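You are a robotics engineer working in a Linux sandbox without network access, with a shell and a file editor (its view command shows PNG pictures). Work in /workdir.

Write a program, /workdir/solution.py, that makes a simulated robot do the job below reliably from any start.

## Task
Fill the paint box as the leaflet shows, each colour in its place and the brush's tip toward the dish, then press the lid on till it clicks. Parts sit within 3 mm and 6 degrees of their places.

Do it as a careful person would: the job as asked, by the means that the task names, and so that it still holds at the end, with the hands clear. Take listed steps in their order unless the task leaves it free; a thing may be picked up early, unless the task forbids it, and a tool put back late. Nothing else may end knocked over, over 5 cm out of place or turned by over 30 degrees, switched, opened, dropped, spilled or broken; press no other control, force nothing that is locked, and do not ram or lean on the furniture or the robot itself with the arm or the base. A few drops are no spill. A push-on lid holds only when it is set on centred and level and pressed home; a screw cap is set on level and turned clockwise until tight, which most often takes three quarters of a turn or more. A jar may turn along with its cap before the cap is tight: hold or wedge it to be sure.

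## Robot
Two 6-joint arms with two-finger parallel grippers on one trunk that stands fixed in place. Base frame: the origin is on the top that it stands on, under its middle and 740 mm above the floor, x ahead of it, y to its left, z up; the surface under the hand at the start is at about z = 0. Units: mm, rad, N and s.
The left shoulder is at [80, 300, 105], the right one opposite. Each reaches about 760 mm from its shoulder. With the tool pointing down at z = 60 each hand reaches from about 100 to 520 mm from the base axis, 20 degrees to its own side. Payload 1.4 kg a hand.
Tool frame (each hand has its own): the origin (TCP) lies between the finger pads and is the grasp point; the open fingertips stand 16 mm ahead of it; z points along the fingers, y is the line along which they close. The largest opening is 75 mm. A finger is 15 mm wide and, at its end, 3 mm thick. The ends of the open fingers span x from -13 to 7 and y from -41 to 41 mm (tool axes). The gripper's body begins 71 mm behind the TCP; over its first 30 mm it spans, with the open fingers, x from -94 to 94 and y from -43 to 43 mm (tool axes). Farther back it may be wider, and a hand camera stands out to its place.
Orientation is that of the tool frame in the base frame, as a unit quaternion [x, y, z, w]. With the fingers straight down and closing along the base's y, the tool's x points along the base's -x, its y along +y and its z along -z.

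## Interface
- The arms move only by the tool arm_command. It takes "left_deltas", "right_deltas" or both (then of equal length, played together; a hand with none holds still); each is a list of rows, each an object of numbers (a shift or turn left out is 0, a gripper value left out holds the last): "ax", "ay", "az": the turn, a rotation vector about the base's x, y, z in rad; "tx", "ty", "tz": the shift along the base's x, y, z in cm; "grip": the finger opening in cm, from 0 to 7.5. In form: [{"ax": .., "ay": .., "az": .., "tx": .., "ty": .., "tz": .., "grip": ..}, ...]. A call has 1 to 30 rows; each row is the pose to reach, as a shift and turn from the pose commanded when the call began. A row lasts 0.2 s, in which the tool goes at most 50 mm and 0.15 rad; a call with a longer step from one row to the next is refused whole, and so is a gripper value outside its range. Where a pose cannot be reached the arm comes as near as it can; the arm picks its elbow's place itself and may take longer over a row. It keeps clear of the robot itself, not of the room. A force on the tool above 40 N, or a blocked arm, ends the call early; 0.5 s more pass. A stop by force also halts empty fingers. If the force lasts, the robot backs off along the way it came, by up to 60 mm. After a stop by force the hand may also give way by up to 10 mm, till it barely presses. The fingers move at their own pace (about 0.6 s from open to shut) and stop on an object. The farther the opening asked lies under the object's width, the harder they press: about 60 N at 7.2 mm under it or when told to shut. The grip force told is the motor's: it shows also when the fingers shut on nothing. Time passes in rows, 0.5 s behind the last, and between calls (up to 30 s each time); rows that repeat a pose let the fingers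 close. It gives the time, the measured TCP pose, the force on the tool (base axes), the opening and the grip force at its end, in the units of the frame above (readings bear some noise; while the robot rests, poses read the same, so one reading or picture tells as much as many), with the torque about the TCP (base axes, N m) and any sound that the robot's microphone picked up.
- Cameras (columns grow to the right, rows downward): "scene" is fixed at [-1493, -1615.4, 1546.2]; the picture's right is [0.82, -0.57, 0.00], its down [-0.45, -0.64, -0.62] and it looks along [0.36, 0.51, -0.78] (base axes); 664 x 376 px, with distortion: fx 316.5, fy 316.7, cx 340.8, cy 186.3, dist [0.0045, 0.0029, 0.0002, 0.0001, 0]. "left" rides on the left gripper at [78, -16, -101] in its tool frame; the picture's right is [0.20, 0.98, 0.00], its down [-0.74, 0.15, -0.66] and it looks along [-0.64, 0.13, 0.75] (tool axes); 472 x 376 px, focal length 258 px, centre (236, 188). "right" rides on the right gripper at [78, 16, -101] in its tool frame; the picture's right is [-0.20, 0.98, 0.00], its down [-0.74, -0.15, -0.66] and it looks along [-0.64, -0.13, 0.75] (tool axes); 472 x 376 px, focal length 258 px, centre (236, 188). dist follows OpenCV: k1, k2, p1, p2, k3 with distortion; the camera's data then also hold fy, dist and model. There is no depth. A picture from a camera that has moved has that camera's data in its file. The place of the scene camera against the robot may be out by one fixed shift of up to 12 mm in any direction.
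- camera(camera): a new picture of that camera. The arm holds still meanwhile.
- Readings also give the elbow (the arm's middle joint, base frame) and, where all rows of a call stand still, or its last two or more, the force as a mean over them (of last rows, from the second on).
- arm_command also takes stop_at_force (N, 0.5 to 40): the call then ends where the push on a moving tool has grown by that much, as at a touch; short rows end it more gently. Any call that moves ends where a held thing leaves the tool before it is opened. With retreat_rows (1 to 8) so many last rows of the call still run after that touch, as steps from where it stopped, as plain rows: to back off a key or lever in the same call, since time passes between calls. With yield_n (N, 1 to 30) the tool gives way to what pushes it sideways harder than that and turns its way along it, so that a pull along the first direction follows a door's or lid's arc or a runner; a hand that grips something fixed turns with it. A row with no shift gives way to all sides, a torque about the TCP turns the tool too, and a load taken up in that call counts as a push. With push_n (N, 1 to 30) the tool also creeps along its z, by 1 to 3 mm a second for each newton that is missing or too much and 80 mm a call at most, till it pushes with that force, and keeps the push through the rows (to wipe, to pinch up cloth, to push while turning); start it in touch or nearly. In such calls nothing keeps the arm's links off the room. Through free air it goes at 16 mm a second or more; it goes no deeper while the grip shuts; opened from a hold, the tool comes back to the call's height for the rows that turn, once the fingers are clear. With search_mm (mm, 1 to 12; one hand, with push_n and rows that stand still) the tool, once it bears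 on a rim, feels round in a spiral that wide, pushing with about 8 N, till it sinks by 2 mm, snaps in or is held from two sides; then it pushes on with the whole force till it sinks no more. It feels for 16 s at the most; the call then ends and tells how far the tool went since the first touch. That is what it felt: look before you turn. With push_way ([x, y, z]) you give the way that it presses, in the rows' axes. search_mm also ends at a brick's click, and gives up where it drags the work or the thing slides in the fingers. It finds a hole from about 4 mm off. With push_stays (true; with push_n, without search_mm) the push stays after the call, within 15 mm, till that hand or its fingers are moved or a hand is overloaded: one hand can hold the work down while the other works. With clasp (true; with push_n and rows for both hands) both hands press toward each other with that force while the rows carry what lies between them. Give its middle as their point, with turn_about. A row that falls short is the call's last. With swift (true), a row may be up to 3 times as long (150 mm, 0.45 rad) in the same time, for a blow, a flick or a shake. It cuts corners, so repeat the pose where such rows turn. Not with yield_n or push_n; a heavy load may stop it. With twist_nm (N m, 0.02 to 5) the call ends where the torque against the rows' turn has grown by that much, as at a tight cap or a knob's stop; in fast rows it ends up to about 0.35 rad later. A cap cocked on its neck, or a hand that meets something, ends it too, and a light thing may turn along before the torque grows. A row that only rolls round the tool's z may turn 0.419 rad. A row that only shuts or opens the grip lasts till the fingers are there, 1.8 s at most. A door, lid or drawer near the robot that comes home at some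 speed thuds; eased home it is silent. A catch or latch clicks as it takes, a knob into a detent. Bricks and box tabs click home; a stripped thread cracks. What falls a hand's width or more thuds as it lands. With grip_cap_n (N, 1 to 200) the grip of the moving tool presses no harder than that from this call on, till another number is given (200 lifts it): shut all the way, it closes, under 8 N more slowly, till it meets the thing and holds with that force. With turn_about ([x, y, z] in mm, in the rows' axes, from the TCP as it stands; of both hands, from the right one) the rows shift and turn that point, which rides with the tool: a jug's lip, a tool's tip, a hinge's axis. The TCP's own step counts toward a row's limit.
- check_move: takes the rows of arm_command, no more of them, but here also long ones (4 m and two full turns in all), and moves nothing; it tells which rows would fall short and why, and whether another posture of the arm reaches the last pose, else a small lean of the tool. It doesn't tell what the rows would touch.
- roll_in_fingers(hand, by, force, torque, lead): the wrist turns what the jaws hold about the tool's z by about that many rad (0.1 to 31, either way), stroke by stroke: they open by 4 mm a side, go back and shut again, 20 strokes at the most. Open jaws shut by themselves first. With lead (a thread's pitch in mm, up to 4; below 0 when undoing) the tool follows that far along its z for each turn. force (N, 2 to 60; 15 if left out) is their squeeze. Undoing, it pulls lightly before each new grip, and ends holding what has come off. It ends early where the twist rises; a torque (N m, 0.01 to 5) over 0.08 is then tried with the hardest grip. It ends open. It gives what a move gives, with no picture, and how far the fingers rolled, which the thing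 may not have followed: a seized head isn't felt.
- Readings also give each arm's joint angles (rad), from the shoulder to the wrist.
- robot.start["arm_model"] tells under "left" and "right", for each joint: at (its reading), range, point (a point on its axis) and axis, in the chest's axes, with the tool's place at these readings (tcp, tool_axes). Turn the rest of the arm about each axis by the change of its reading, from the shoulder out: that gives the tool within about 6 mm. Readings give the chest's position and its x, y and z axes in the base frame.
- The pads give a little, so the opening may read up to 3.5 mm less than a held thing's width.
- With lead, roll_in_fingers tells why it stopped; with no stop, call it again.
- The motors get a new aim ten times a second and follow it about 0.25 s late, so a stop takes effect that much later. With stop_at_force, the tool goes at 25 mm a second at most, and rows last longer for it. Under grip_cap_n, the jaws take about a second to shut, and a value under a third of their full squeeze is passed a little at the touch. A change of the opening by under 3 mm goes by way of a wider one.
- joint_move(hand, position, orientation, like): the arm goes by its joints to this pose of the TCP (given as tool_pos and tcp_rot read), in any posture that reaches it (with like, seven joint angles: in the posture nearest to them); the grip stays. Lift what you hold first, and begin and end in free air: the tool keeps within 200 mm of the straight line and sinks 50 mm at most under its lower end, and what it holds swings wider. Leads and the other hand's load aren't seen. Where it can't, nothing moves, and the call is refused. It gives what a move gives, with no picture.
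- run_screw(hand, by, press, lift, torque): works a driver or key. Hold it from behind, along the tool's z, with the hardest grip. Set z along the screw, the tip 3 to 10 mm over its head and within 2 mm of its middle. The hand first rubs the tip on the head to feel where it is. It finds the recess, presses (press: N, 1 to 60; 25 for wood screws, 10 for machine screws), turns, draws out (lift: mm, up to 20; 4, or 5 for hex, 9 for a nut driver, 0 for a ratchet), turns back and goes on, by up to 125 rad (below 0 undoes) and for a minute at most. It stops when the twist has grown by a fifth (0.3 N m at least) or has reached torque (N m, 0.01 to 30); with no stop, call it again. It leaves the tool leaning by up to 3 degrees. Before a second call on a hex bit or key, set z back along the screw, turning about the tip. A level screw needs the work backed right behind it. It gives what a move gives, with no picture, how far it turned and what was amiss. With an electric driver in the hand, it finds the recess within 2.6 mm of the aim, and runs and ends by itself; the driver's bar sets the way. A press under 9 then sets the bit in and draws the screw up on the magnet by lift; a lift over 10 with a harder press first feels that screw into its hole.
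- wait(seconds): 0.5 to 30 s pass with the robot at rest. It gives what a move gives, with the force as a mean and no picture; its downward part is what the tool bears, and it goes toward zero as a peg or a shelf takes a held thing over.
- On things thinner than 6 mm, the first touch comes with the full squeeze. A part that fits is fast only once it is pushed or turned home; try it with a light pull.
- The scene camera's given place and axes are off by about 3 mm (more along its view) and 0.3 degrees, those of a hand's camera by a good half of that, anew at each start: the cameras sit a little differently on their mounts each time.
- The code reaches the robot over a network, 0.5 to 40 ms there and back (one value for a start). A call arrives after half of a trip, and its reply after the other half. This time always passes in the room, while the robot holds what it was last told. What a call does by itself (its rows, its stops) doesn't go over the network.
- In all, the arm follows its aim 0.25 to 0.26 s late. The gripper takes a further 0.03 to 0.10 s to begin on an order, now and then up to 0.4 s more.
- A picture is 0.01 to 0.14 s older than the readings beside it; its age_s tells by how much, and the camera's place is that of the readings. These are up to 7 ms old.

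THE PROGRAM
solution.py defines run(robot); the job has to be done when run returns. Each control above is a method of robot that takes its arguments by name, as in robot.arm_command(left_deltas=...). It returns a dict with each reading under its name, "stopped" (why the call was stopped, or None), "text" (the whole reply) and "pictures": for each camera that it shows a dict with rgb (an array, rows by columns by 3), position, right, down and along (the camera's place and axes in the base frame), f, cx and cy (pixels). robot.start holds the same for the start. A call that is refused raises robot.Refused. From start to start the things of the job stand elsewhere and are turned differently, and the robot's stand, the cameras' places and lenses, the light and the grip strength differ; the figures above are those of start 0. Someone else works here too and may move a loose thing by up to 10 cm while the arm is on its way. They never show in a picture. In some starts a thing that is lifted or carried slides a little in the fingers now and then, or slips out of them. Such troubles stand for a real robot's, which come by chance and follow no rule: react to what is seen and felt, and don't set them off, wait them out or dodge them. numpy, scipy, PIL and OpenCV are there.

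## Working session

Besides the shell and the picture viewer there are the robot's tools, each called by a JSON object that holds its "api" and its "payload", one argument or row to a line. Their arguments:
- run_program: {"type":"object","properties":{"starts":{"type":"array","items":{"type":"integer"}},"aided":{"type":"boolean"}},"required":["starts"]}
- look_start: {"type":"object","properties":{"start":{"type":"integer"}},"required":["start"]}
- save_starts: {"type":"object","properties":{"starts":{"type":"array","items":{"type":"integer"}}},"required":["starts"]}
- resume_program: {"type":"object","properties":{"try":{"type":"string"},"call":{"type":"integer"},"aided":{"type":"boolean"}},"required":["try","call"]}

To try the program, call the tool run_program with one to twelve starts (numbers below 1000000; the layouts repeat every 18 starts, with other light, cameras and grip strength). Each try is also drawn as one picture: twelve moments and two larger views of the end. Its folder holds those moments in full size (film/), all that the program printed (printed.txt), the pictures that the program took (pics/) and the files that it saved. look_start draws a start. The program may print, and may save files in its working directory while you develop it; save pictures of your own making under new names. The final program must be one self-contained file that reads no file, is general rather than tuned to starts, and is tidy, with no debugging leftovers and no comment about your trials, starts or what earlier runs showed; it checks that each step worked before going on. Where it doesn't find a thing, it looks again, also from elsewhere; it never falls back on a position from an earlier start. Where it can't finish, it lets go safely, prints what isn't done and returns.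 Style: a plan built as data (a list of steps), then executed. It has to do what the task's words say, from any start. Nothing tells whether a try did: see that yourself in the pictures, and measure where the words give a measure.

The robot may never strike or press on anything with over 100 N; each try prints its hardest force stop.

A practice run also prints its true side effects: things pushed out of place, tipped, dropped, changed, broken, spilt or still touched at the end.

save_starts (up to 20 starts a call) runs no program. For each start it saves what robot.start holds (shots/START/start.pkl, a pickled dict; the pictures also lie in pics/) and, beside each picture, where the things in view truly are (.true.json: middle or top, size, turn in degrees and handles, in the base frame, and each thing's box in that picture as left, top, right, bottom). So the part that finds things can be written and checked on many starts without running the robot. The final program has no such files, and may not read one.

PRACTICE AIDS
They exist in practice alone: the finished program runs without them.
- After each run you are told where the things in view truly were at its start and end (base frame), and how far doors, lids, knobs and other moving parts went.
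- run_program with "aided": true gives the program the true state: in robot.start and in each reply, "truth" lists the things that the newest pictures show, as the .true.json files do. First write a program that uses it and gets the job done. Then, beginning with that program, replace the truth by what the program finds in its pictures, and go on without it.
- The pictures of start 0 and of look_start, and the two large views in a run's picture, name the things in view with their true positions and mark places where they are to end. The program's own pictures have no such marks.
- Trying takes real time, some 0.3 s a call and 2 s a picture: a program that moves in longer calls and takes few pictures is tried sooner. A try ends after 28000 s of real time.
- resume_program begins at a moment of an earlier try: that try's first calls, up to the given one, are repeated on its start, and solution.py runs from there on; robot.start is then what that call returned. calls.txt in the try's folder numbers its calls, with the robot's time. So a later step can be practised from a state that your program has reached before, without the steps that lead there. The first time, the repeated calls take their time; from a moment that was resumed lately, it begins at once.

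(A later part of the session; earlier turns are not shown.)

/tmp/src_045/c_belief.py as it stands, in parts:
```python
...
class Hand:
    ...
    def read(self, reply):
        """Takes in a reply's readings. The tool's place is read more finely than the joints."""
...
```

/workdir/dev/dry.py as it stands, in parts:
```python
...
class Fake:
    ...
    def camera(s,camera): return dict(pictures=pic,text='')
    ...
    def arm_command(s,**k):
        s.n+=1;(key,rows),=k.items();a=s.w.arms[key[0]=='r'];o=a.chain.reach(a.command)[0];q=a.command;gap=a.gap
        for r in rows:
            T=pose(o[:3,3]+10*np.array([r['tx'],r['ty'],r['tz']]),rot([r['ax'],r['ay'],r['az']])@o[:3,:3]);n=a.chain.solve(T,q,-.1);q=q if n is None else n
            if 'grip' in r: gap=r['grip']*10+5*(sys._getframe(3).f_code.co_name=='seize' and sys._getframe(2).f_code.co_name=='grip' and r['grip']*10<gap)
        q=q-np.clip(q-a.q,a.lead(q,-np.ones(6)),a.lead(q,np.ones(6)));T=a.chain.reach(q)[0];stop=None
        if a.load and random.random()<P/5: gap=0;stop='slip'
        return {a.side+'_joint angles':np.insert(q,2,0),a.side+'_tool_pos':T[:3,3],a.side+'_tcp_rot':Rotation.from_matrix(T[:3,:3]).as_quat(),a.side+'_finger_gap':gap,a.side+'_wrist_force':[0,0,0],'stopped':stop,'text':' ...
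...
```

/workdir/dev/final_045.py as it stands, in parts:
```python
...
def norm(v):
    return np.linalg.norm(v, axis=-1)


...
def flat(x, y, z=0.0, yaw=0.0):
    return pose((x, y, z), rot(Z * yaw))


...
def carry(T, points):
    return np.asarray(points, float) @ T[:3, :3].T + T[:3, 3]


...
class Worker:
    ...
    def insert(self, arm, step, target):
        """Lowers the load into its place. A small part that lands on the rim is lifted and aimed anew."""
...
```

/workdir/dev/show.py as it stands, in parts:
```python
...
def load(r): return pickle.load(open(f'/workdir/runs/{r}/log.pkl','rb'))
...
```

```bash
cd /workdir && cat > /tmp/snaps.py <<'E'
import glob,pickle,os
for f in sorted(glob.glob('runs/0[23]*/log.pkl')):
    n=f.replace('log.pkl','notes.txt')
    if not os.path.exists(n) or 'heard' not in open(n).read(): continue
    L=pickle.load(open(f,'rb'))['log']
    for i,l in enumerate(L):
        if 'heard' in l['o']['text']:
            def lid(js):
                for j in js:
                    for t in L[j]['o'].get('truth') or []:
                        if t['name']=='paint box lid': return (j-i,t['centre'][2],t['foot_top_z'],t['tilt'])
            s='left' if 'left_deltas' in l['kw'] else 'right'
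            print(f[5:-8],i,l.get('who'),l['o'][s+'_wrist_force'][2],'before',lid(range(i-1,0,-1)),'after',lid(range(i,len(L))),'end',lid(range(len(L)-1,i,-1)))
E
python3 /tmp/snaps.py
```

```text
020_start14 967 None 0.9 before (-1, 17.0, [6.0, 27.0], 0) after (0, 17.0, [6.0, 27.0], 0) end (20, 17.0, [6.0, 27.0], 0)
020_start2 1860 None 15.9 before (-1, 16.0, [6.0, 27.0], 0) after (0, 15.0, [5.0, 26.0], 0) end (8, 15.0, [5.0, 26.0], 0)
023_start10 952 press<press_home 15.6 before (-1, 16.0, [6.0, 27.0], 0) after (0, 15.0, [5.0, 26.0], 0) end (8, 15.0, [5.0, 26.0], 0)
023_start11 805 press<press_home 15.8 before (-1, 16.0, [6.0, 27.0], 0) after (0, 15.0, [5.0, 26.0], 0) end (8, 15.0, [5.0, 26.0], 0)
023_start4 1136 press<press_home 18.4 before (-1, 16.0, [6.0, 27.0], 0) after (0, 15.0, [5.0, 26.0], 0) end (8, 15.0, [5.0, 26.0], 0)
023_start5 1018 press<press_home 17.0 before (-1, 16.0, [6.0, 27.0], 0) after (0, 15.0, [5.0, 26.0], 0) end (8, 15.0, [5.0, 26.0], 0)
023_start8 836 press<press_home 18.0 before (-1, 16.0, [6.0, 27.0], 0) after (0, 15.0, [5.0, 26.0], 0) end (8, 15.0, [5.0, 26.0], 0)
023_start9 945 press<press_home 19.1 before (-1, 16.0, [6.0, 27.0], 0) after (0, 15.0, [5.0, 26.0], 0) end (8, 15.0, [5.0, 26.0], 0)
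024_start3 830 press<press_home 17.2 before (-1, 16.0, [6.0, 27.0], 0) after (0, 15.0, [5.0, 26.0], 0) end (8, 15.0, [5.0, 26.0], 0)
024_start38 1111 press<press_home 19.6 before (-1, 16.0, [6.0, 27.0], 0) after (0, 15.0, [5.0, 26.0], 0) end (8, 15.0, [5.0, 26.0], 0)
024_start50 1128 press<press_home 15.6 before (-1, 16.0, [6.0, 27.0], 0) after (0, 15.0, [5.0, 26.0], 0) end (8, 15.0, [5.0, 26.0], 0)
024_start6 1012 press<press_home 18.2 before (-1, 16.0, [6.0, 27.0], 0) after (0, 15.0, [5.0, 26.0], 0) end (8, 15.0, [5.0, 26.0], 0)
025_start36 1006 press<press_home 20.0 before (-1, 16.0, [6.0, 27.0], 0) after (0, 15.0, [5.0, 26.0], 0) end (8, 15.0, [5.0, 26.0], 0)
025_start37 1002 press<press_home 16.8 before (-1, 16.0, [6.0, 27.0], 0) after (0, 15.0, [5.0, 26.0], 0) end (8, 15.0, [5.0, 26.0], 0)
025_start43 1085 press<press_home 19.5 before (-1, 16.0, [6.0, 27.0], 0) after (0, 15.0, [5.0, 26.0], 0) end (8, 15.0, [5.0, 26.0], 0)
025_start48 1302 press<press_home 18.9 before (-1, 16.0, [6.0, 27.0], 0) after (0, 15.0, [5.0, 26.0], 0) end (8, 15.0, [5.0, 26.0], 0)
025_start49 967 press<press_home 17.3 before (-1, 16.0, [6.0, 27.0], 0) after (0, 15.0, [5.0, 26.0], 0) end (8, 15.0, [5.0, 26.0], 0)
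025_start51 1161 press<press_home 16.6 before (-1, 16.0, [6.0, 27.0], 0) after (0, 15.0, [5.0, 26.0], 0) end (8, 15.0, [5.0, 26.0], 0)
025_start52 908 press<press_home 17.4 before (-1, 16.0, [6.0, 27.0], 0) after (0, 15.0, [5.0, 26.0], 0) end (8, 15.0, [5.0, 26.0], 0)
026_start40 905 press<press_home 15.7 before (-1, 16.0, [6.0, 27.0], 0) after (0, 15.0, [5.0, 26.0], 0) end (8, 15.0, [5.0, 26.0], 0)
026_start41 901 press<press_home 19.3 before (-1, 16.0, [6.0, 27.0], 0) after (0, 15.0, [5.0, 26.0], 0) end (8, 15.0, [5.0, 26.0], 0)
026_start44 841 press<press_home 15.7 before (-1, 16.0, [6.0, 27.0], 0) after (0, 15.0, [5.0, 26.0], 0) end (8, 15.0, [5.0, 26.0], 0)
026_start45 1091 press<press_home 16.6 before (-1, 16.0, [6.0, 27.0], 0) after (0, 15.0, [5.0, 26.0], 0) end (8, 15.0, [5.0, 26.0], 0)
026_start46 791 press<press_home 19.3 before (-1, 16.0, [6.0, 27.0], 0) after (0, 15.0, [5.0, 26.0], 0) end (8, 15.0, [5.0, 26.0], 0)
026_start47 1016 press<press_home 16.1 before (-1, 16.0, [6.0, 27.0], 0) after (0, 15.0, [5.0, 26.0], 0) end (8, 15.0, [5.0, 26.0], 0)
026_start53 907 press<press_home 16.2 before (-1, 16.0, [6.0, 27.0], 0) after (0, 15.0, [5.0, 26.0], 0) end (8, 15.0, [5.0, 26.0], 0)
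026_start69 948 press<press_home 17.3 before (-1, 16.0, [6.0, 27.0], 0) after (0, 15.0, [5.0, 26.0], 0) end (8, 15.0, [5.0, 26.0], 0)
028_start54 830 press<press_home 19.8 before (-1, 16.0, [6.0, 27.0], 0) after (0, 15.0, [5.0, 26.0], 0) end (8, 15.0, [5.0, 26.0], 0)
028_start55 747 press<press_home 16.9 before (-1, 16.0, [6.0, 27.0], 0) after (0, 15.0, [5.0, 26.0], 0) end (8, 15.0, [5.0, 26.0], 0)
028_start56 892 press<press_home 16.7 before (-1, 16.0, [6.0, 27.0], 0) after (0, 15.0, [5.0, 26.0], 0) end (8, 15.0, [5.0, 26.0], 0)
028_start57 905 press<press_home 19.2 before (-1, 16.0, [6.0, 27.0], 0) after (0, 15.0, [5.0, 26.0], 0) end (8, 15.0, [5.0, 26.0], 0)
028_start60 921 press<press_home 16.8 before (-1, 16.0, [6.0, 27.0], 0) after (0, 15.0, [5.0, 26.0], 0) end (8, 15.0, [5.0, 26.0], 0)
028_start63 884 press<press_home 18.4 before (-1, 16.0, [6.0, 27.0], 0) after (0, 15.0, [5.0, 26.0], 0) end (8, 15.0, [5.0, 26.0], 0)
028_start68 1041 press<press_home 17.8 before (-1, 16.0, [6.0, 27.0], 0) after (0, 15.0, [5.0, 26.0], 0) end (8, 15.0, [5.0, 26.0], 0)
028_start70 826 press<press_home 17.8 before (-1, 16.0, [6.0, 27.0], 0) after (0, 15.0, [5.0, 26.0], 0) end (8, 15.0, [5.0, 26.0], 0)
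029_start58 835 press<press_home 16.2 before (-1, 16.0, [6.0, 27.0], 0) after (0, 15.0, [5.0, 26.0], 0) end (8, 15.0, [5.0, 26.0], 0)
029_start59 795 press<press_home 18.2 before (-1, 16.0, [6.0, 27.0], 0) after (0, 15.0, [5.0, 26.0], 0) end (8, 15.0, [5.0, 26.0], 0)
029_start61 916 press<press_home 16.0 before (-1, 16.0, [6.0, 27.0], 0) after (0, 15.0, [5.0, 26.0], 0) end (8, 15.0, [5.0, 26.0], 0)
029_start62 819 press<press_home 16.7 before (-1, 16.0, [6.0, 27.0], 0) after (0, 15.0, [5.0, 26.0], 0) end (8, 15.0, [5.0, 26.0], 0)
029_start63 707 press<press_home 17.8 before (-1, 16.0, [6.0, 27.0], 0) after (0, 15.0, [5.0, 26.0], 0) end (8, 15.0, [5.0, 26.0], 0)
029_start64 812 press<press_home 15.1 before (-1, 16.0, [6.0, 27.0], 0) after (0, 15.0, [5.0, 26.0], 0) end (8, 15.0, [5.0, 26.0], 0)
029_start67 866 press<press_home 19.1 before (-1, 16.0, [6.0, 27.0], 0) after (0, 15.0, [5.0, 26.0], 0) end (8, 15.0, [5.0, 26.0], 0)
029_start81 827 press<press_home 19.2 before (-1, 16.0, [6.0, 27.0], 0) after (0, 15.0, [5.0, 26.0], 0) end (8, 15.0, [5.0, 26.0], 0)
035_start100 790 press<press_home 18.8 before (-1, 16.0, [6.0, 27.0], 0) after (0, 15.0, [5.0, 26.0], 0) end (8, 15.0, [5.0, 26.0], 0)
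035_start180 940 press<press_home 18.6 before (-1, 16.0, [6.0, 27.0], 0) after (0, 15.0, [5.0, 26.0], 0) end (8, 15.0, [5.0, 26.0], 0)
035_start78 848 press<press_home 16.0 before (-1, 16.0, [6.0, 27.0], 0) after (0, 15.0, [5.0, 26.0], 0) end (8, 15.0, [5.0, 26.0], 0)
035_start82 808 press<press_home 19.0 before (-1, 16.0, [6.0, 27.0], 0) after (0, 15.0, [5.0, 26.0], 0) end (8, 15.0, [5.0, 26.0], 0)
035_start86 1151 press<press_home 17.3 before (-1, 16.0, [5.0, 27.0], 0) after (0, 15.0, [5.0, 26.0], 0) end (8, 15.0, [5.0, 26.0], 0)
035_start92 914 press<press_home 18.4 before (-1, 16.0, [6.0, 27.0], 0) after (0, 15.0, [5.0, 26.0], 0) end (8, 15.0, [5.0, 26.0], 0)
```

```bash
cd /workdir && python3 - <<'E'
import pickle
L=pickle.load(open('runs/020_start14/log.pkl','rb'))['log']
for i in range(945,len(L)):
    l=L[i]
    if l['name']=='check_move': continue
    s='right' if 'right_deltas' in l['kw'] else 'left'
    tr={t['name']:(t['centre'],t['foot_top_z'],t['yaw']) for t in l['o'].get('truth') or []}
    print(i,l['name'][:3],s,l['o'].get(s+'_tool_pos'),l['o'].get(s+'_wrist_force'),l['o'].get(s+'_finger_gap'),'SNAP'*('heard' in l['o']['text']),tr.get('paint box lid'),tr.get('paint box'))
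E
```

```text
945 arm left [306.3, 34.7, 36.1] [1.7, -2.4, -0.5] 55.4  ([301.0, 34.0, 21.0], [11.0, 32.0], -90.0) ([302.0, 32.0, 5.0], [0.0, 11.0], -91.0)
946 arm left [306.4, 34.3, 36.1] [1.2, -1.3, -1.2] 55.4  ([301.0, 34.0, 21.0], [11.0, 32.0], -90.0) ([302.0, 32.0, 5.0], [0.0, 11.0], -91.0)
947 arm left [306.8, 34.0, 35.8] [0.8, -1.6, -0.4] 55.4  ([302.0, 33.0, 21.0], [11.0, 32.0], -90.0) ([302.0, 32.0, 5.0], [0.0, 11.0], -91.0)
948 arm left [306.8, 33.9, 35.9] [-0.1, -0.9, -1.3] 55.4  ([302.0, 33.0, 21.0], [11.0, 32.0], -90.0) ([302.0, 32.0, 5.0], [0.0, 11.0], -91.0)
949 arm left [308.0, 32.4, 36.6] [1.4, -3.2, -0.9] 55.4  ([303.0, 32.0, 22.0], [11.0, 33.0], -90.0) ([302.0, 32.0, 5.0], [0.0, 11.0], -91.0)
950 cam left None None None  ([303.0, 32.0, 22.0], [11.0, 33.0], -90.0) ([302.0, 32.0, 5.0], [0.0, 11.0], -91.0)
951 arm left [307.5, 32.7, 36.3] [0.9, -0.9, -0.3] 55.4  ([303.0, 32.0, 22.0], [11.0, 33.0], -90.0) ([302.0, 32.0, 5.0], [0.0, 11.0], -91.0)
952 arm left [307.5, 32.8, 36.1] [1.6, -1.8, 0.2] 55.4  ([303.0, 32.0, 22.0], [11.0, 33.0], -90.0) ([302.0, 32.0, 5.0], [0.0, 11.0], -91.0)
953 arm left [306.5, 34.2, 35.3] [0.8, -1.2, 0.2] 55.4  ([302.0, 33.0, 21.0], [10.0, 31.0], -90.0) ([302.0, 32.0, 5.0], [0.0, 11.0], -91.0)
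954 arm left [307.2, 33.5, 35.7] [1.4, -1.8, -0.6] 55.4  ([302.0, 33.0, 21.0], [10.0, 31.0], -90.0) ([302.0, 32.0, 5.0], [0.0, 11.0], -91.0)
955 arm left [307.4, 33.6, 36.8] [1.9, -1.6, -0.4] 55.4  ([303.0, 33.0, 22.0], [11.0, 33.0], -90.0) ([302.0, 32.0, 5.0], [0.0, 11.0], -91.0)
956 arm left [306.9, 33.3, 36.5] [0.5, -0.2, -0.6] 55.4  ([303.0, 33.0, 22.0], [11.0, 33.0], -90.0) ([302.0, 32.0, 5.0], [0.0, 11.0], -91.0)
957 arm left [306.9, 33.2, 36.5] [-0.5, -0.5, -1.3] 55.4  ([303.0, 33.0, 22.0], [11.0, 33.0], -90.0) ([302.0, 32.0, 5.0], [0.0, 11.0], -91.0)
958 arm left [306.9, 33.3, 36.5] [0.0, -0.7, -0.2] 55.4  ([303.0, 33.0, 22.0], [11.0, 33.0], -90.0) ([302.0, 32.0, 5.0], [0.0, 11.0], -91.0)
959 arm left [305.9, 32.5, 36.3] [0.6, -2.1, -0.9] 55.4  ([302.0, 32.0, 22.0], [10.0, 34.0], -90.0) ([302.0, 32.0, 5.0], [0.0, 11.0], -91.0)
960 arm left [307.1, 33.4, 36.4] [0.6, 0.1, 0.0] 55.4  ([302.0, 32.0, 22.0], [11.0, 33.0], -90.0) ([302.0, 32.0, 5.0], [0.0, 11.0], -91.0)
961 cam left None None None  ([302.0, 32.0, 22.0], [11.0, 33.0], -90.0) ([302.0, 32.0, 5.0], [0.0, 11.0], -91.0)
962 arm left [306.1, 33.2, 30.8] [-1.5, -0.3, 2.9] 55.4  ([302.0, 33.0, 17.0], [6.0, 28.0], -90.0) ([302.0, 32.0, 5.0], [0.0, 11.0], -90.0)
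963 arm left [306.3, 33.4, 30.7] [-1.1, 0.4, 3.4] 55.4  ([302.0, 33.0, 17.0], [6.0, 27.0], -90.0) ([302.0, 32.0, 5.0], [0.0, 11.0], -90.0)
964 arm left [306.5, 33.6, 30.6] [-1.4, -0.1, 3.9] 55.4  ([302.0, 33.0, 17.0], [6.0, 27.0], -90.0) ([302.0, 32.0, 5.0], [0.0, 11.0], -90.0)
965 cam left None None None  ([302.0, 33.0, 17.0], [6.0, 27.0], -90.0) ([302.0, 32.0, 5.0], [0.0, 11.0], -90.0)
966 arm left [306.6, 33.5, 30.9] [-1.0, -0.6, 2.4] 55.4  ([302.0, 33.0, 17.0], [6.0, 27.0], -90.0) ([302.0, 32.0, 5.0], [0.0, 11.0], -90.0)
967 arm left [306.7, 33.4, 30.9] [0.3, -1.3, 0.9] 71.6 SNAP ([302.0, 33.0, 17.0], [6.0, 27.0], -90.0) ([302.0, 32.0, 5.0], [0.0, 11.0], -90.0)
968 arm left [305.4, 35.1, 68.7] [-0.4, -0.1, -1.2] 71.6  ([302.0, 33.0, 17.0], [6.0, 27.0], -90.0) ([302.0, 32.0, 5.0], [0.0, 11.0], -90.0)
969 cam left None None None  ([302.0, 33.0, 17.0], [6.0, 27.0], -90.0) ([302.0, 32.0, 5.0], [0.0, 11.0], -90.0)
972 arm left [305.0, 36.6, 81.1] [-2.5, 2.4, -1.1] 71.6  ([302.0, 33.0, 17.0], [6.0, 27.0], -90.0) ([302.0, 32.0, 5.0], [0.0, 11.0], -90.0)
973 cam left None None None  ([302.0, 33.0, 17.0], [6.0, 27.0], -90.0) ([302.0, 32.0, 5.0], [0.0, 11.0], -90.0)
976 arm left [305.6, 30.0, 79.6] [-1.0, 3.1, -0.1] 0.1  ([302.0, 33.0, 17.0], [6.0, 27.0], -90.0) ([302.0, 32.0, 5.0], [0.0, 11.0], -90.0)
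977 cam left None None None  ([302.0, 33.0, 17.0], [6.0, 27.0], -90.0) ([302.0, 32.0, 5.0], [0.0, 11.0], -90.0)
978 arm left [305.5, 32.4, 46.4] [0.0, 1.0, 1.8] 0.1  ([302.0, 33.0, 17.0], [6.0, 27.0], -90.0) ([302.0, 32.0, 5.0], [0.0, 11.0], -90.0)
979 arm left [305.2, 32.2, 45.5] [1.3, -2.3, 9.6] 0.1  ([302.0, 33.0, 17.0], [6.0, 27.0], -90.0) ([302.0, 32.0, 5.0], [0.0, 11.0], -90.0)
980 arm left [305.3, 32.2, 45.8] [-0.2, 0.1, 5.4] 0.1  ([302.0, 33.0, 17.0], [6.0, 27.0], -90.0) ([302.0, 32.0, 5.0], [0.0, 11.0], -90.0)
981 arm left [304.7, 35.0, 69.7] [-1.0, -0.1, -1.6] 0.1  ([302.0, 33.0, 17.0], [6.0, 27.0], -90.0) ([302.0, 32.0, 5.0], [0.0, 11.0], -90.0)
982 arm left [304.4, 34.6, 69.5] [-0.1, -1.5, -0.4] 0.1  ([302.0, 33.0, 17.0], [6.0, 27.0], -90.0) ([302.0, 32.0, 5.0], [0.0, 11.0], -90.0)
983 arm right [185.0, -388.3, 141.7] [-0.6, -0.4, -0.6] 29.0  ([302.0, 33.0, 17.0], [6.0, 27.0], -90.0) ([302.0, 32.0, 5.0], [0.0, 11.0], -90.0)
985 arm left [189.5, 388.6, 143.1] [1.0, 0.2, 1.6] 0.1  ([302.0, 33.0, 17.0], [6.0, 27.0], -90.0) ([302.0, 32.0, 5.0], [0.0, 11.0], -90.0)
987 arm right [189.7, -389.8, 141.8] [-2.8, 0.6, -1.6] 29.0  ([302.0, 33.0, 17.0], [6.0, 27.0], -90.0) ([302.0, 32.0, 5.0], [0.0, 11.0], -90.0)
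```

```bash
cd /workdir && cat > solution.py <<'E'
def run(robot):
    def go(tag, n=4, **row):
        r = robot.arm_command(left_deltas=[{k: v * (min(1, (i + 1) / max(n - 3, 1)) if k != "grip" else 1) for k, v in row.items()} for i in range(n)])
        tr = {t["name"]: (t["centre"], t["foot_top_z"], t["tilt"]) for t in r.get("truth") or []}
        print(tag, r["left_tool_pos"], r["left_wrist_force"][2], r["left_finger_gap"], r["text"].partition("heard")[2], tr.get("paint box lid"), tr.get("paint box"))
        return r
    d = 0
    for i in range(12):
        r = go("press", tz=-0.6); d += 0.6
        if r["left_wrist_force"][2] > 27: break
    go("up", 10, tz=d + 3.5)
    r = go("open", 6, grip=7.4)
    for i in range(4):
        r = go("down", 8, tz=max((31 - r["left_tool_pos"][2]) / 10, -2), tx=(256 - r["left_tool_pos"][0]) / 10, ty=(152 - r["left_tool_pos"][1]) / 10)
    go("grip", 6, grip=5.0)
    go("lift", 10, tz=3.0)
    go("hold", 10, tz=0.0)
E
```

```text
(no output)
```

{"api": "resume_program", "payload": {
  "try": "045_start1045",
  "call": 728,
  "aided": true
}}

```text
start 1045: the program ran to its end; ended at 886 s after 13 calls; force stops 0; side effects: paint lid is still touched; picture: runs/048_start1045/film.png
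truly, at the start (base frame, mm): paint box middle [262.0, 144.0, 5.0], turned -83.0 degrees; pan rail middle [372.0, 140.0, 4.0], turned -89.0 degrees; red paint pan middle [324.0, 376.0, 10.0], turned 173.0 degrees; blue paint pan middle [411.0, 316.0, 6.0], turned 104.0 degrees; teal paint pan middle [383.0, 273.0, 6.0], turned -64.0 degrees; brown paint pan middle [432.0, 133.0, 6.0], turned -34.0 degrees; black paint pan middle [463.0, 510.0, 6.0], turned 86.0 degrees; paint brush middle [472.0, 362.0, 13.0], turned -89.0 degrees; paint box lid middle [497.0, 99.0, 10.0], turned -87.0 degrees; brush rest middle [472.0, 384.0, 6.0], turned -89.0 degrees; paint pan tray middle [277.0, 378.0, 6.0], turned -90.0 degrees; paint pan tray middle [299.0, -100.0, 6.0], turned -90.0 degrees; paint box leaflet middle [643.0, 145.0, 133.0], turned -90.0 degrees
truly, at the end (base frame, mm): paint box lid middle [258.0, 155.0, 30.0], turned -84.0 degrees; paint pan tray middle [277.0, 378.0, 6.0], turned -90.0 degrees; paint pan tray middle [299.0, -100.0, 6.0], turned -90.0 degrees; paint box leaflet middle [643.0, 145.0, 133.0], turned -90.0 degrees
press [258.8, 154.8, 42.0] 15.9 0.1  ([261.0, 153.0, 17.0], [6.0, 27.0], 0) None
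press [258.8, 154.8, 41.7] 19.5 0.1  ([261.0, 153.0, 16.0], [6.0, 27.0], 0) None
press [258.4, 155.3, 41.1] 24.4 0.1  ([261.0, 153.0, 16.0], [6.0, 27.0], 0) None
press [257.3, 156.1, 39.6] 27.4 0.1  ([261.0, 153.0, 16.0], [6.0, 27.0], 0) None
up [255.7, 159.1, 56.3] -1.3 0.1  ([261.0, 153.0, 17.0], [6.0, 27.0], 0) None
open [256.2, 158.6, 57.4] -1.4 74.6  ([261.0, 153.0, 17.0], [6.0, 27.0], 0) None
down [260.5, 151.1, 50.5] 1.5 74.6  ([261.0, 153.0, 17.0], [6.0, 27.0], 0) None
down [257.1, 151.9, 30.9] 1.0 74.6  ([261.0, 153.0, 17.0], [6.0, 27.0], 0) None
down [256.4, 152.1, 30.1] 1.0 74.6  ([261.0, 153.0, 17.0], [6.0, 27.0], 0) None
down [256.0, 152.1, 30.1] 1.3 74.6  ([261.0, 153.0, 17.0], [6.0, 27.0], 0) None
grip [254.9, 153.0, 28.9] 2.7 55.9  ([261.0, 153.0, 17.0], [6.0, 27.0], 0) None
lift [251.5, 155.4, 43.0] -2.8 55.9  ([258.0, 155.0, 29.0], [16.0, 43.0], 2) None
hold [251.7, 155.1, 43.3] -4.6 55.9  ([258.0, 155.0, 30.0], [16.0, 44.0], 2) None
```

```bash
cd /workdir && cat >> solution.py <<'E'
    go("aside", 14, tx=9.0, tz=2.0)
    for cam in ("left", "scene"):
        print(cam, [(t["name"], t["centre"]) for t in robot.camera(camera=cam).get("truth") or []])
E
```

```text
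(no output)
```

{"api": "resume_program", "payload": {
  "try": "045_start1045",
  "call": 728,
  "aided": true
}}

```text
start 1045: the program ran to its end; ended at 890 s after 16 calls; force stops 0; side effects: paint lid is still touched; picture: runs/049_start1045/film.png
truly, at the start (base frame, mm): paint box middle [262.0, 144.0, 5.0], turned -83.0 degrees; pan rail middle [372.0, 140.0, 4.0], turned -89.0 degrees; red paint pan middle [324.0, 376.0, 10.0], turned 173.0 degrees; blue paint pan middle [411.0, 316.0, 6.0], turned 104.0 degrees; teal paint pan middle [383.0, 273.0, 6.0], turned -64.0 degrees; brown paint pan middle [432.0, 133.0, 6.0], turned -34.0 degrees; black paint pan middle [463.0, 510.0, 6.0], turned 86.0 degrees; paint brush middle [472.0, 362.0, 13.0], turned -89.0 degrees; paint box lid middle [497.0, 99.0, 10.0], turned -87.0 degrees; brush rest middle [472.0, 384.0, 6.0], turned -89.0 degrees; paint pan tray middle [277.0, 378.0, 6.0], turned -90.0 degrees; paint pan tray middle [299.0, -100.0, 6.0], turned -90.0 degrees; paint box leaflet middle [643.0, 145.0, 133.0], turned -90.0 degrees
truly, at the end (base frame, mm): paint box lid middle [344.0, 147.0, 60.0], turned -83.0 degrees; paint pan tray middle [277.0, 378.0, 6.0], turned -90.0 degrees; paint pan tray middle [299.0, -100.0, 6.0], turned -90.0 degrees; paint box leaflet middle [643.0, 145.0, 133.0], turned -90.0 degrees
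press [258.8, 154.8, 42.0] 15.9 0.1  ([261.0, 153.0, 17.0], [6.0, 27.0], 0) None
press [258.8, 154.8, 41.7] 19.5 0.1  ([261.0, 153.0, 16.0], [6.0, 27.0], 0) None
press [258.4, 155.3, 41.1] 24.4 0.1  ([261.0, 153.0, 16.0], [6.0, 27.0], 0) None
press [257.3, 156.1, 39.6] 27.4 0.1  ([261.0, 153.0, 16.0], [6.0, 27.0], 0) None
up [255.7, 159.1, 56.3] -1.3 0.1  ([261.0, 153.0, 17.0], [6.0, 27.0], 0) None
open [256.2, 158.6, 57.4] -1.4 74.6  ([261.0, 153.0, 17.0], [6.0, 27.0], 0) None
down [260.5, 151.1, 50.5] 1.5 74.6  ([261.0, 153.0, 17.0], [6.0, 27.0], 0) None
down [257.1, 151.9, 30.9] 1.0 74.6  ([261.0, 153.0, 17.0], [6.0, 27.0], 0) None
down [256.4, 152.1, 30.1] 1.0 74.6  ([261.0, 153.0, 17.0], [6.0, 27.0], 0) None
down [256.0, 152.1, 30.1] 1.3 74.6  ([261.0, 153.0, 17.0], [6.0, 27.0], 0) None
grip [254.9, 153.0, 28.9] 2.7 55.9  ([261.0, 153.0, 17.0], [6.0, 27.0], 0) None
lift [251.5, 155.4, 43.0] -2.8 55.9  ([258.0, 155.0, 29.0], [16.0, 43.0], 2) None
hold [251.7, 155.1, 43.3] -4.6 55.9  ([258.0, 155.0, 30.0], [16.0, 44.0], 2) None
aside [339.4, 150.5, 71.9] -3.1 55.9  ([344.0, 147.0, 60.0], [49.0, 71.0], 0) None
left [('paint box lid', [344.0, 147.0, 60.0]), ('paint pan tray', [277.0, 378.0, 6.0]), ('paint pan tray', [299.0, -100.0, 6.0]), ('paint box leaflet', [643.0, 145.0, 133.0])]
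scene [('paint box lid', [344.0, 147.0, 60.0]), ('paint pan tray', [277.0, 378.0, 6.0]), ('paint pan tray', [299.0, -100.0, 6.0]), ('paint box leaflet', [643.0, 145.0, 133.0])]
```

```bash
cd /workdir && cp dev/final_045.py solution.py && ls runs/049_start1045/pics && cp $(ls runs/049_start1045/pics/*left.png | tail -1) /tmp/a.png
```

```text
796_left.json
796_left.png
797_scene.json
797_scene.png
```

View /tmp/a.png

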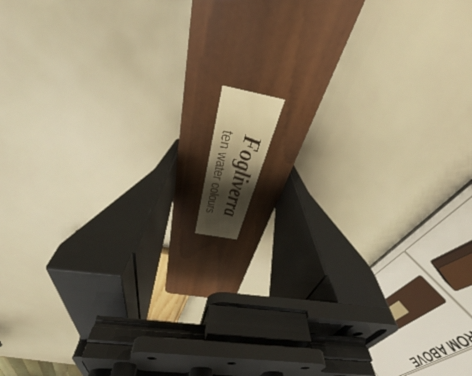

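```bash
cd /workdir && cat dev/filled.py && rm -f /tmp/a.png && python3 dev/filled.py 045 && ls -la /tmp/a.png
```

```text
# filled.py NNN [starts] : the last pictures of the filled, open box of each try, straightened along the row of pans
import sys,glob,cv2,numpy as np
def blobs(im):
    f=im.astype(np.float32);h=cv2.cvtColor(im,cv2.COLOR_BGR2HSV);H,S,V=h[...,0].astype(int)*2,h[...,1],h[...,2];out={}
    for n,(a,b,s) in dict(y=(40,62,120),p=(255,300,55),b=(200,240,80),g=(85,150,70)).items():
        k,l,st,c=cv2.connectedComponentsWithStats(cv2.erode(((H>=a)&(H<=b)&(S>s)&(V>60)).astype(np.uint8),np.ones((3,3))))
        if k<2 or st[1:,4].max()<25: return None
        out[n]=c[1+st[1:,4].argmax()]
    return out
rows=[]
for r in sorted(glob.glob(f'/workdir/runs/{sys.argv[1]}_*')):
    if sys.argv[2:] and r.split('start')[1] not in sys.argv[2:]: continue
    F=sorted(glob.glob(r+'/pics/*.png'),key=lambda f:int(f.split('/')[-1].split('_')[0]));best=None
    for f in F[::-1][:45]:
        im=cv2.imread(f);b=blobs(im)
        if not b: continue
        u=(b['g']-b['y'])/7;s=np.linalg.norm(u)
        if s<14 or np.linalg.norm(b['y']+5*u-b['b'])>s or abs(u[1])>.45*s: continue
        best=f,im,b['y']+5.6*u,u;break
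    if not best: print('none',r);continue
    f,im,c,u=best;k=60;A=np.array([[u[0],-u[1]],[u[1],u[0]]])/k*-np.sign(u[0]);M=np.c_[A,c-A@(480,125)]
    o=cv2.warpAffine(im,M,(960,270),flags=cv2.WARP_INVERSE_MAP|cv2.INTER_CUBIC);o=(255*(o/255)**.8).astype(np.uint8)
    cv2.putText(o,r.split('start')[1]+' '+f.split('/')[-1][:-4],(4,18),0,.6,(0,0,255),2);rows.append(o)
rows+=[rows[0]*0]*(len(rows)%2)
cv2.imwrite('/tmp/a.png',np.vstack([np.hstack(rows[i:i+2]) for i in range(0,len(rows),2)]))
-rw-r--r-- 1 agent agent 3525856 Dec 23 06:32 /tmp/a.png
```

View /tmp/a.png

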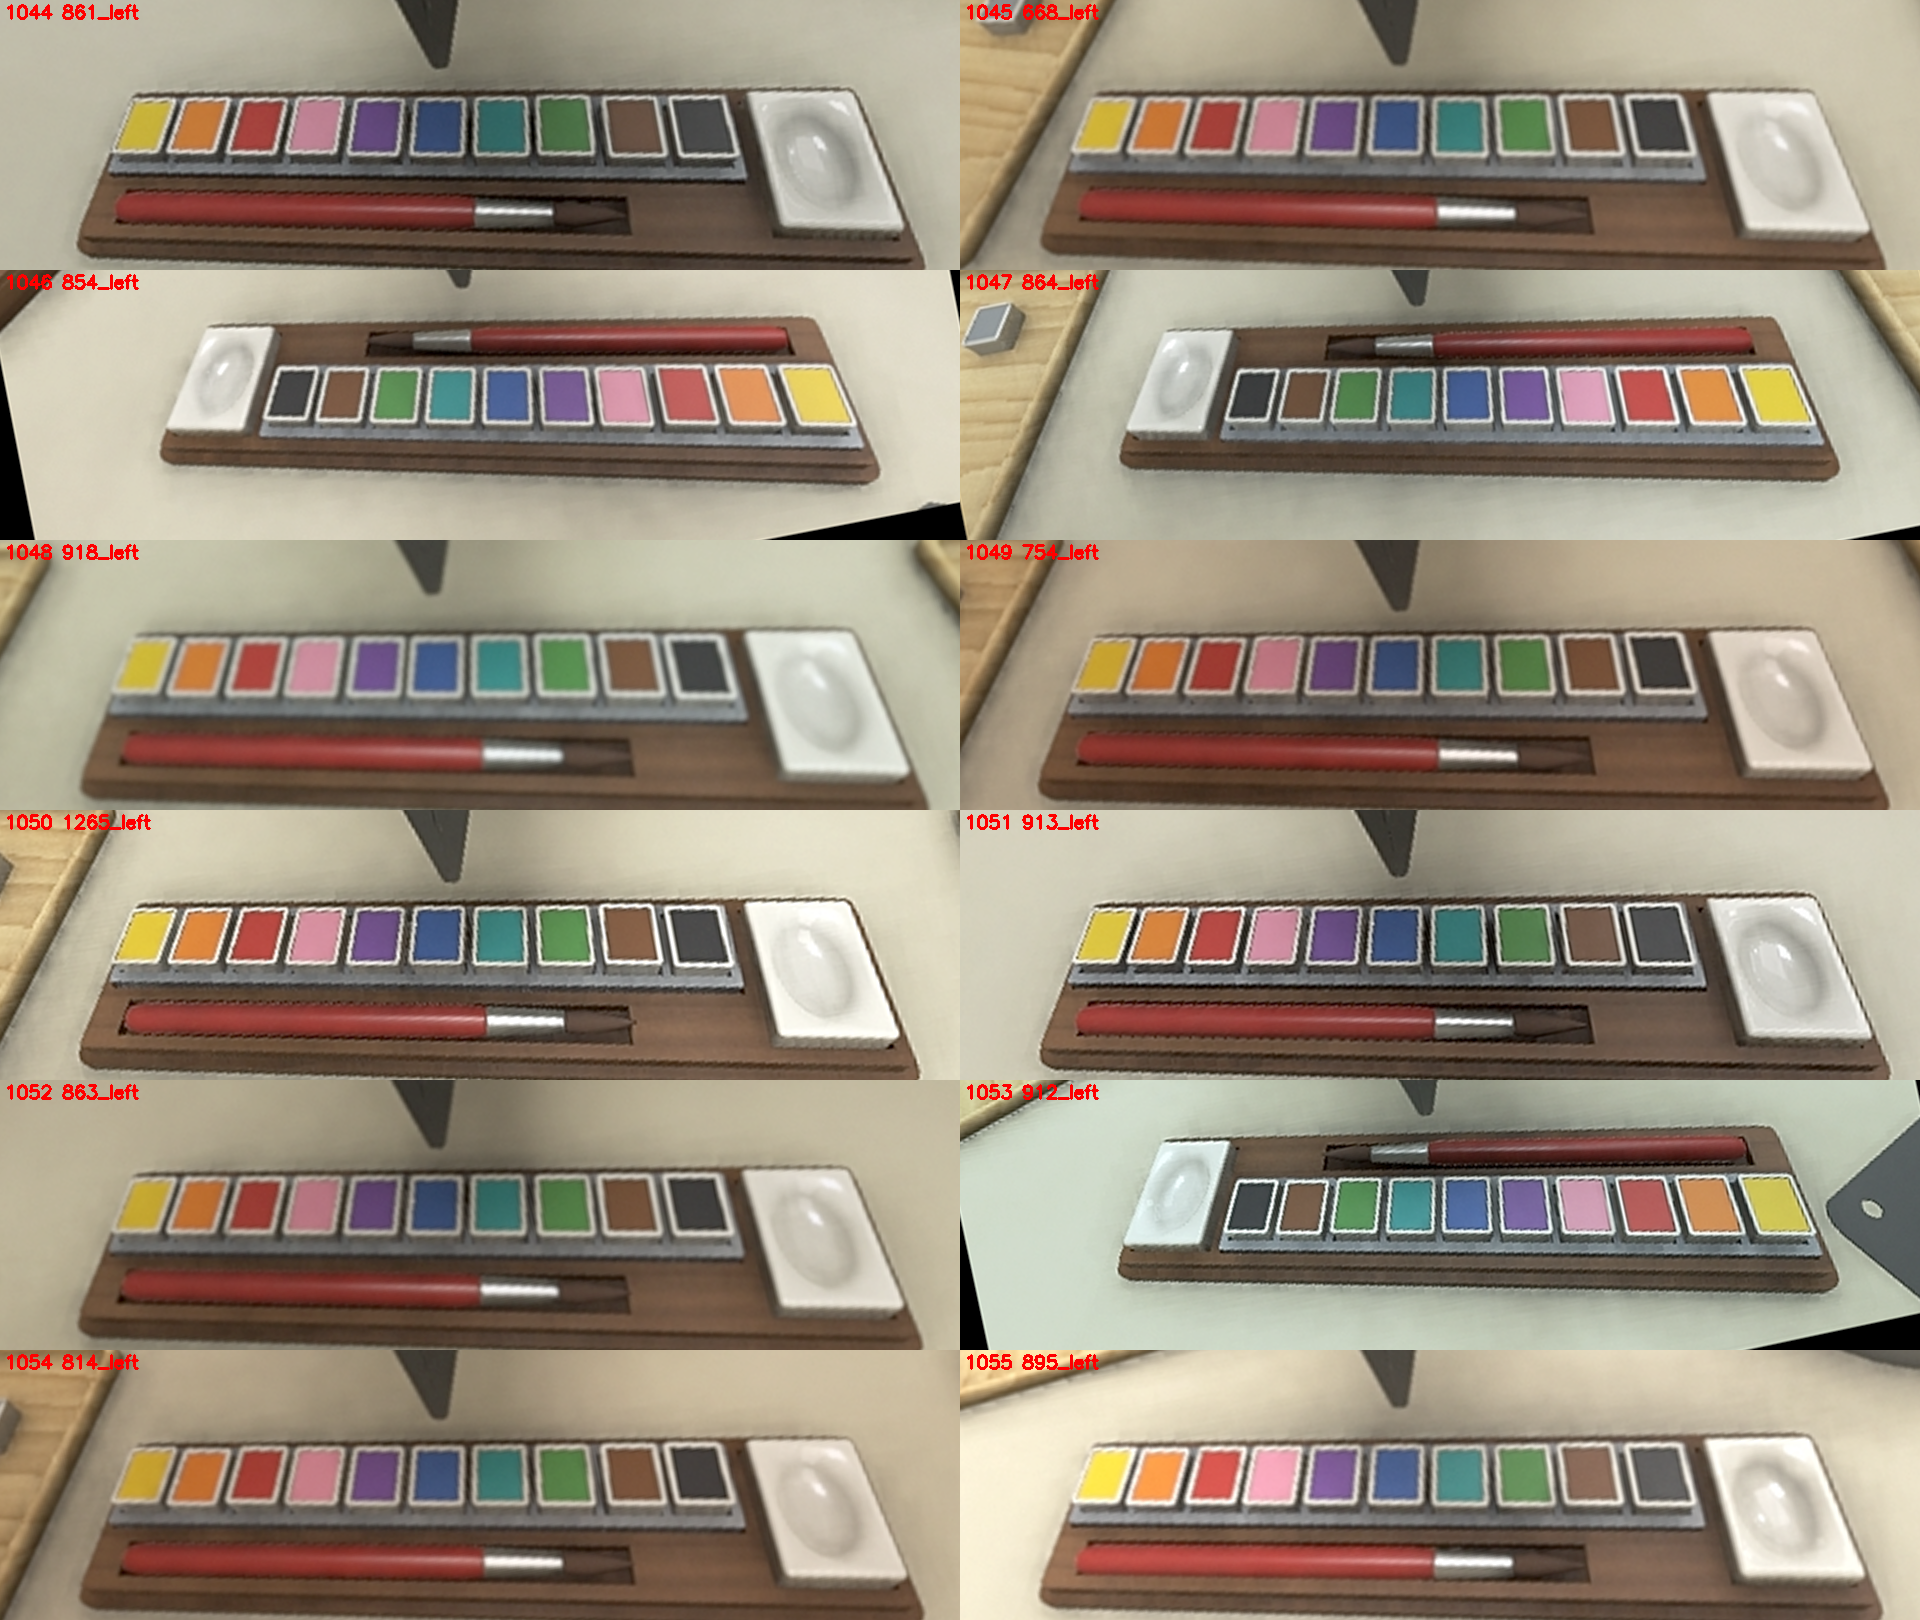

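```bash
cd /workdir && cat runs/045_start1044/pics/$(ls runs/045_start1044/pics | grep json | sed -n 5p); echo; cat > /tmp/leaf.py <<'E'
import glob,json,cv2,numpy as np,sys
sys.path.insert(0,'/workdir/dev')
import final_045 as S
L={1044:(607,33,-91),1045:(643,145,-90),1046:(634,92,-91),1047:(593,195,-90),1048:(593,92,-89),1049:(650,256,-91),1050:(637,27,-85),1051:(622,111,-85),1052:(645,136,-92),1053:(634,176,-91),1054:(543,95,-90),1055:(650,112,-91)}
out=[]
for s,(x,y,a) in L.items():
    T=S.flat(x,y,0,np.radians(a))@S.SHEET
    u,v=np.meshgrid(np.linspace(-235,235,620),np.linspace(320,-15,440))
    P=S.carry(T,np.dstack([u,v,0*u]));best=(-1,)
    for f in glob.glob(f'/workdir/runs/045_start{s}/pics/*t.json'):
        c=json.load(open(f));R=np.array([c['right'],c['down'],c['along']]);Q=(P[::20,::20]-c['position'])@R.T
        px=Q[...,:2]/np.maximum(Q[...,2:],1)*c['f']+(c['cx'],c['cy'])
        ok=(px[...,0]>0)&(px[...,0]<472)&(px[...,1]>0)&(px[...,1]<330)&~((abs(px[...,0]-236)<(px[...,1]-130)))
        m=(ok[2:11]/np.linalg.norm(Q[2:11],axis=-1)**.5).sum()
        if m>best[0]: best=(m,f,c,R)
    _,f,c,R=best;Q=(P-c['position'])@R.T;px=Q[...,:2]/np.maximum(Q[...,2:],1)*c['f']+(c['cx'],c['cy'])
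    o=cv2.remap(cv2.imread(f[:-4]+'png'),px.astype(np.float32),None,cv2.INTER_CUBIC);cv2.putText(o,str(s),(4,18),0,.6,(0,0,255),2);out.append(o)
cv2.imwrite('/tmp/b.png',np.vstack([np.hstack(out[i:i+3]) for i in range(0,12,3)]))
E
python3 /tmp/leaf.py; python3 - <<'E'
import glob,cv2,numpy as np
rows=[]
for s in (1053,1054):
    F=sorted(glob.glob(f'/workdir/runs/045_start{s}/pics/*.png'),key=lambda f:int(f.split('/')[-1].split('_')[0]))[-20:]
    ims=[cv2.resize(cv2.imread(f),None,fx=.4,fy=.4,interpolation=cv2.INTER_AREA) for f in F]
    rows+=[np.hstack(ims[:10]),np.hstack(ims[10:])]
cv2.imwrite('/tmp/a.png',np.vstack(rows))
E
```

```text
{"position": [347.8, -438.6, 342.9], "right": [0.4096, -0.8775, -0.2498], "down": [-0.9123, -0.3923, -0.1177], "along": [0.0052, 0.2761, -0.9611], "f": 257.8, "cx": 236.0, "cy": 188.0, "age_s": 0.038}
```

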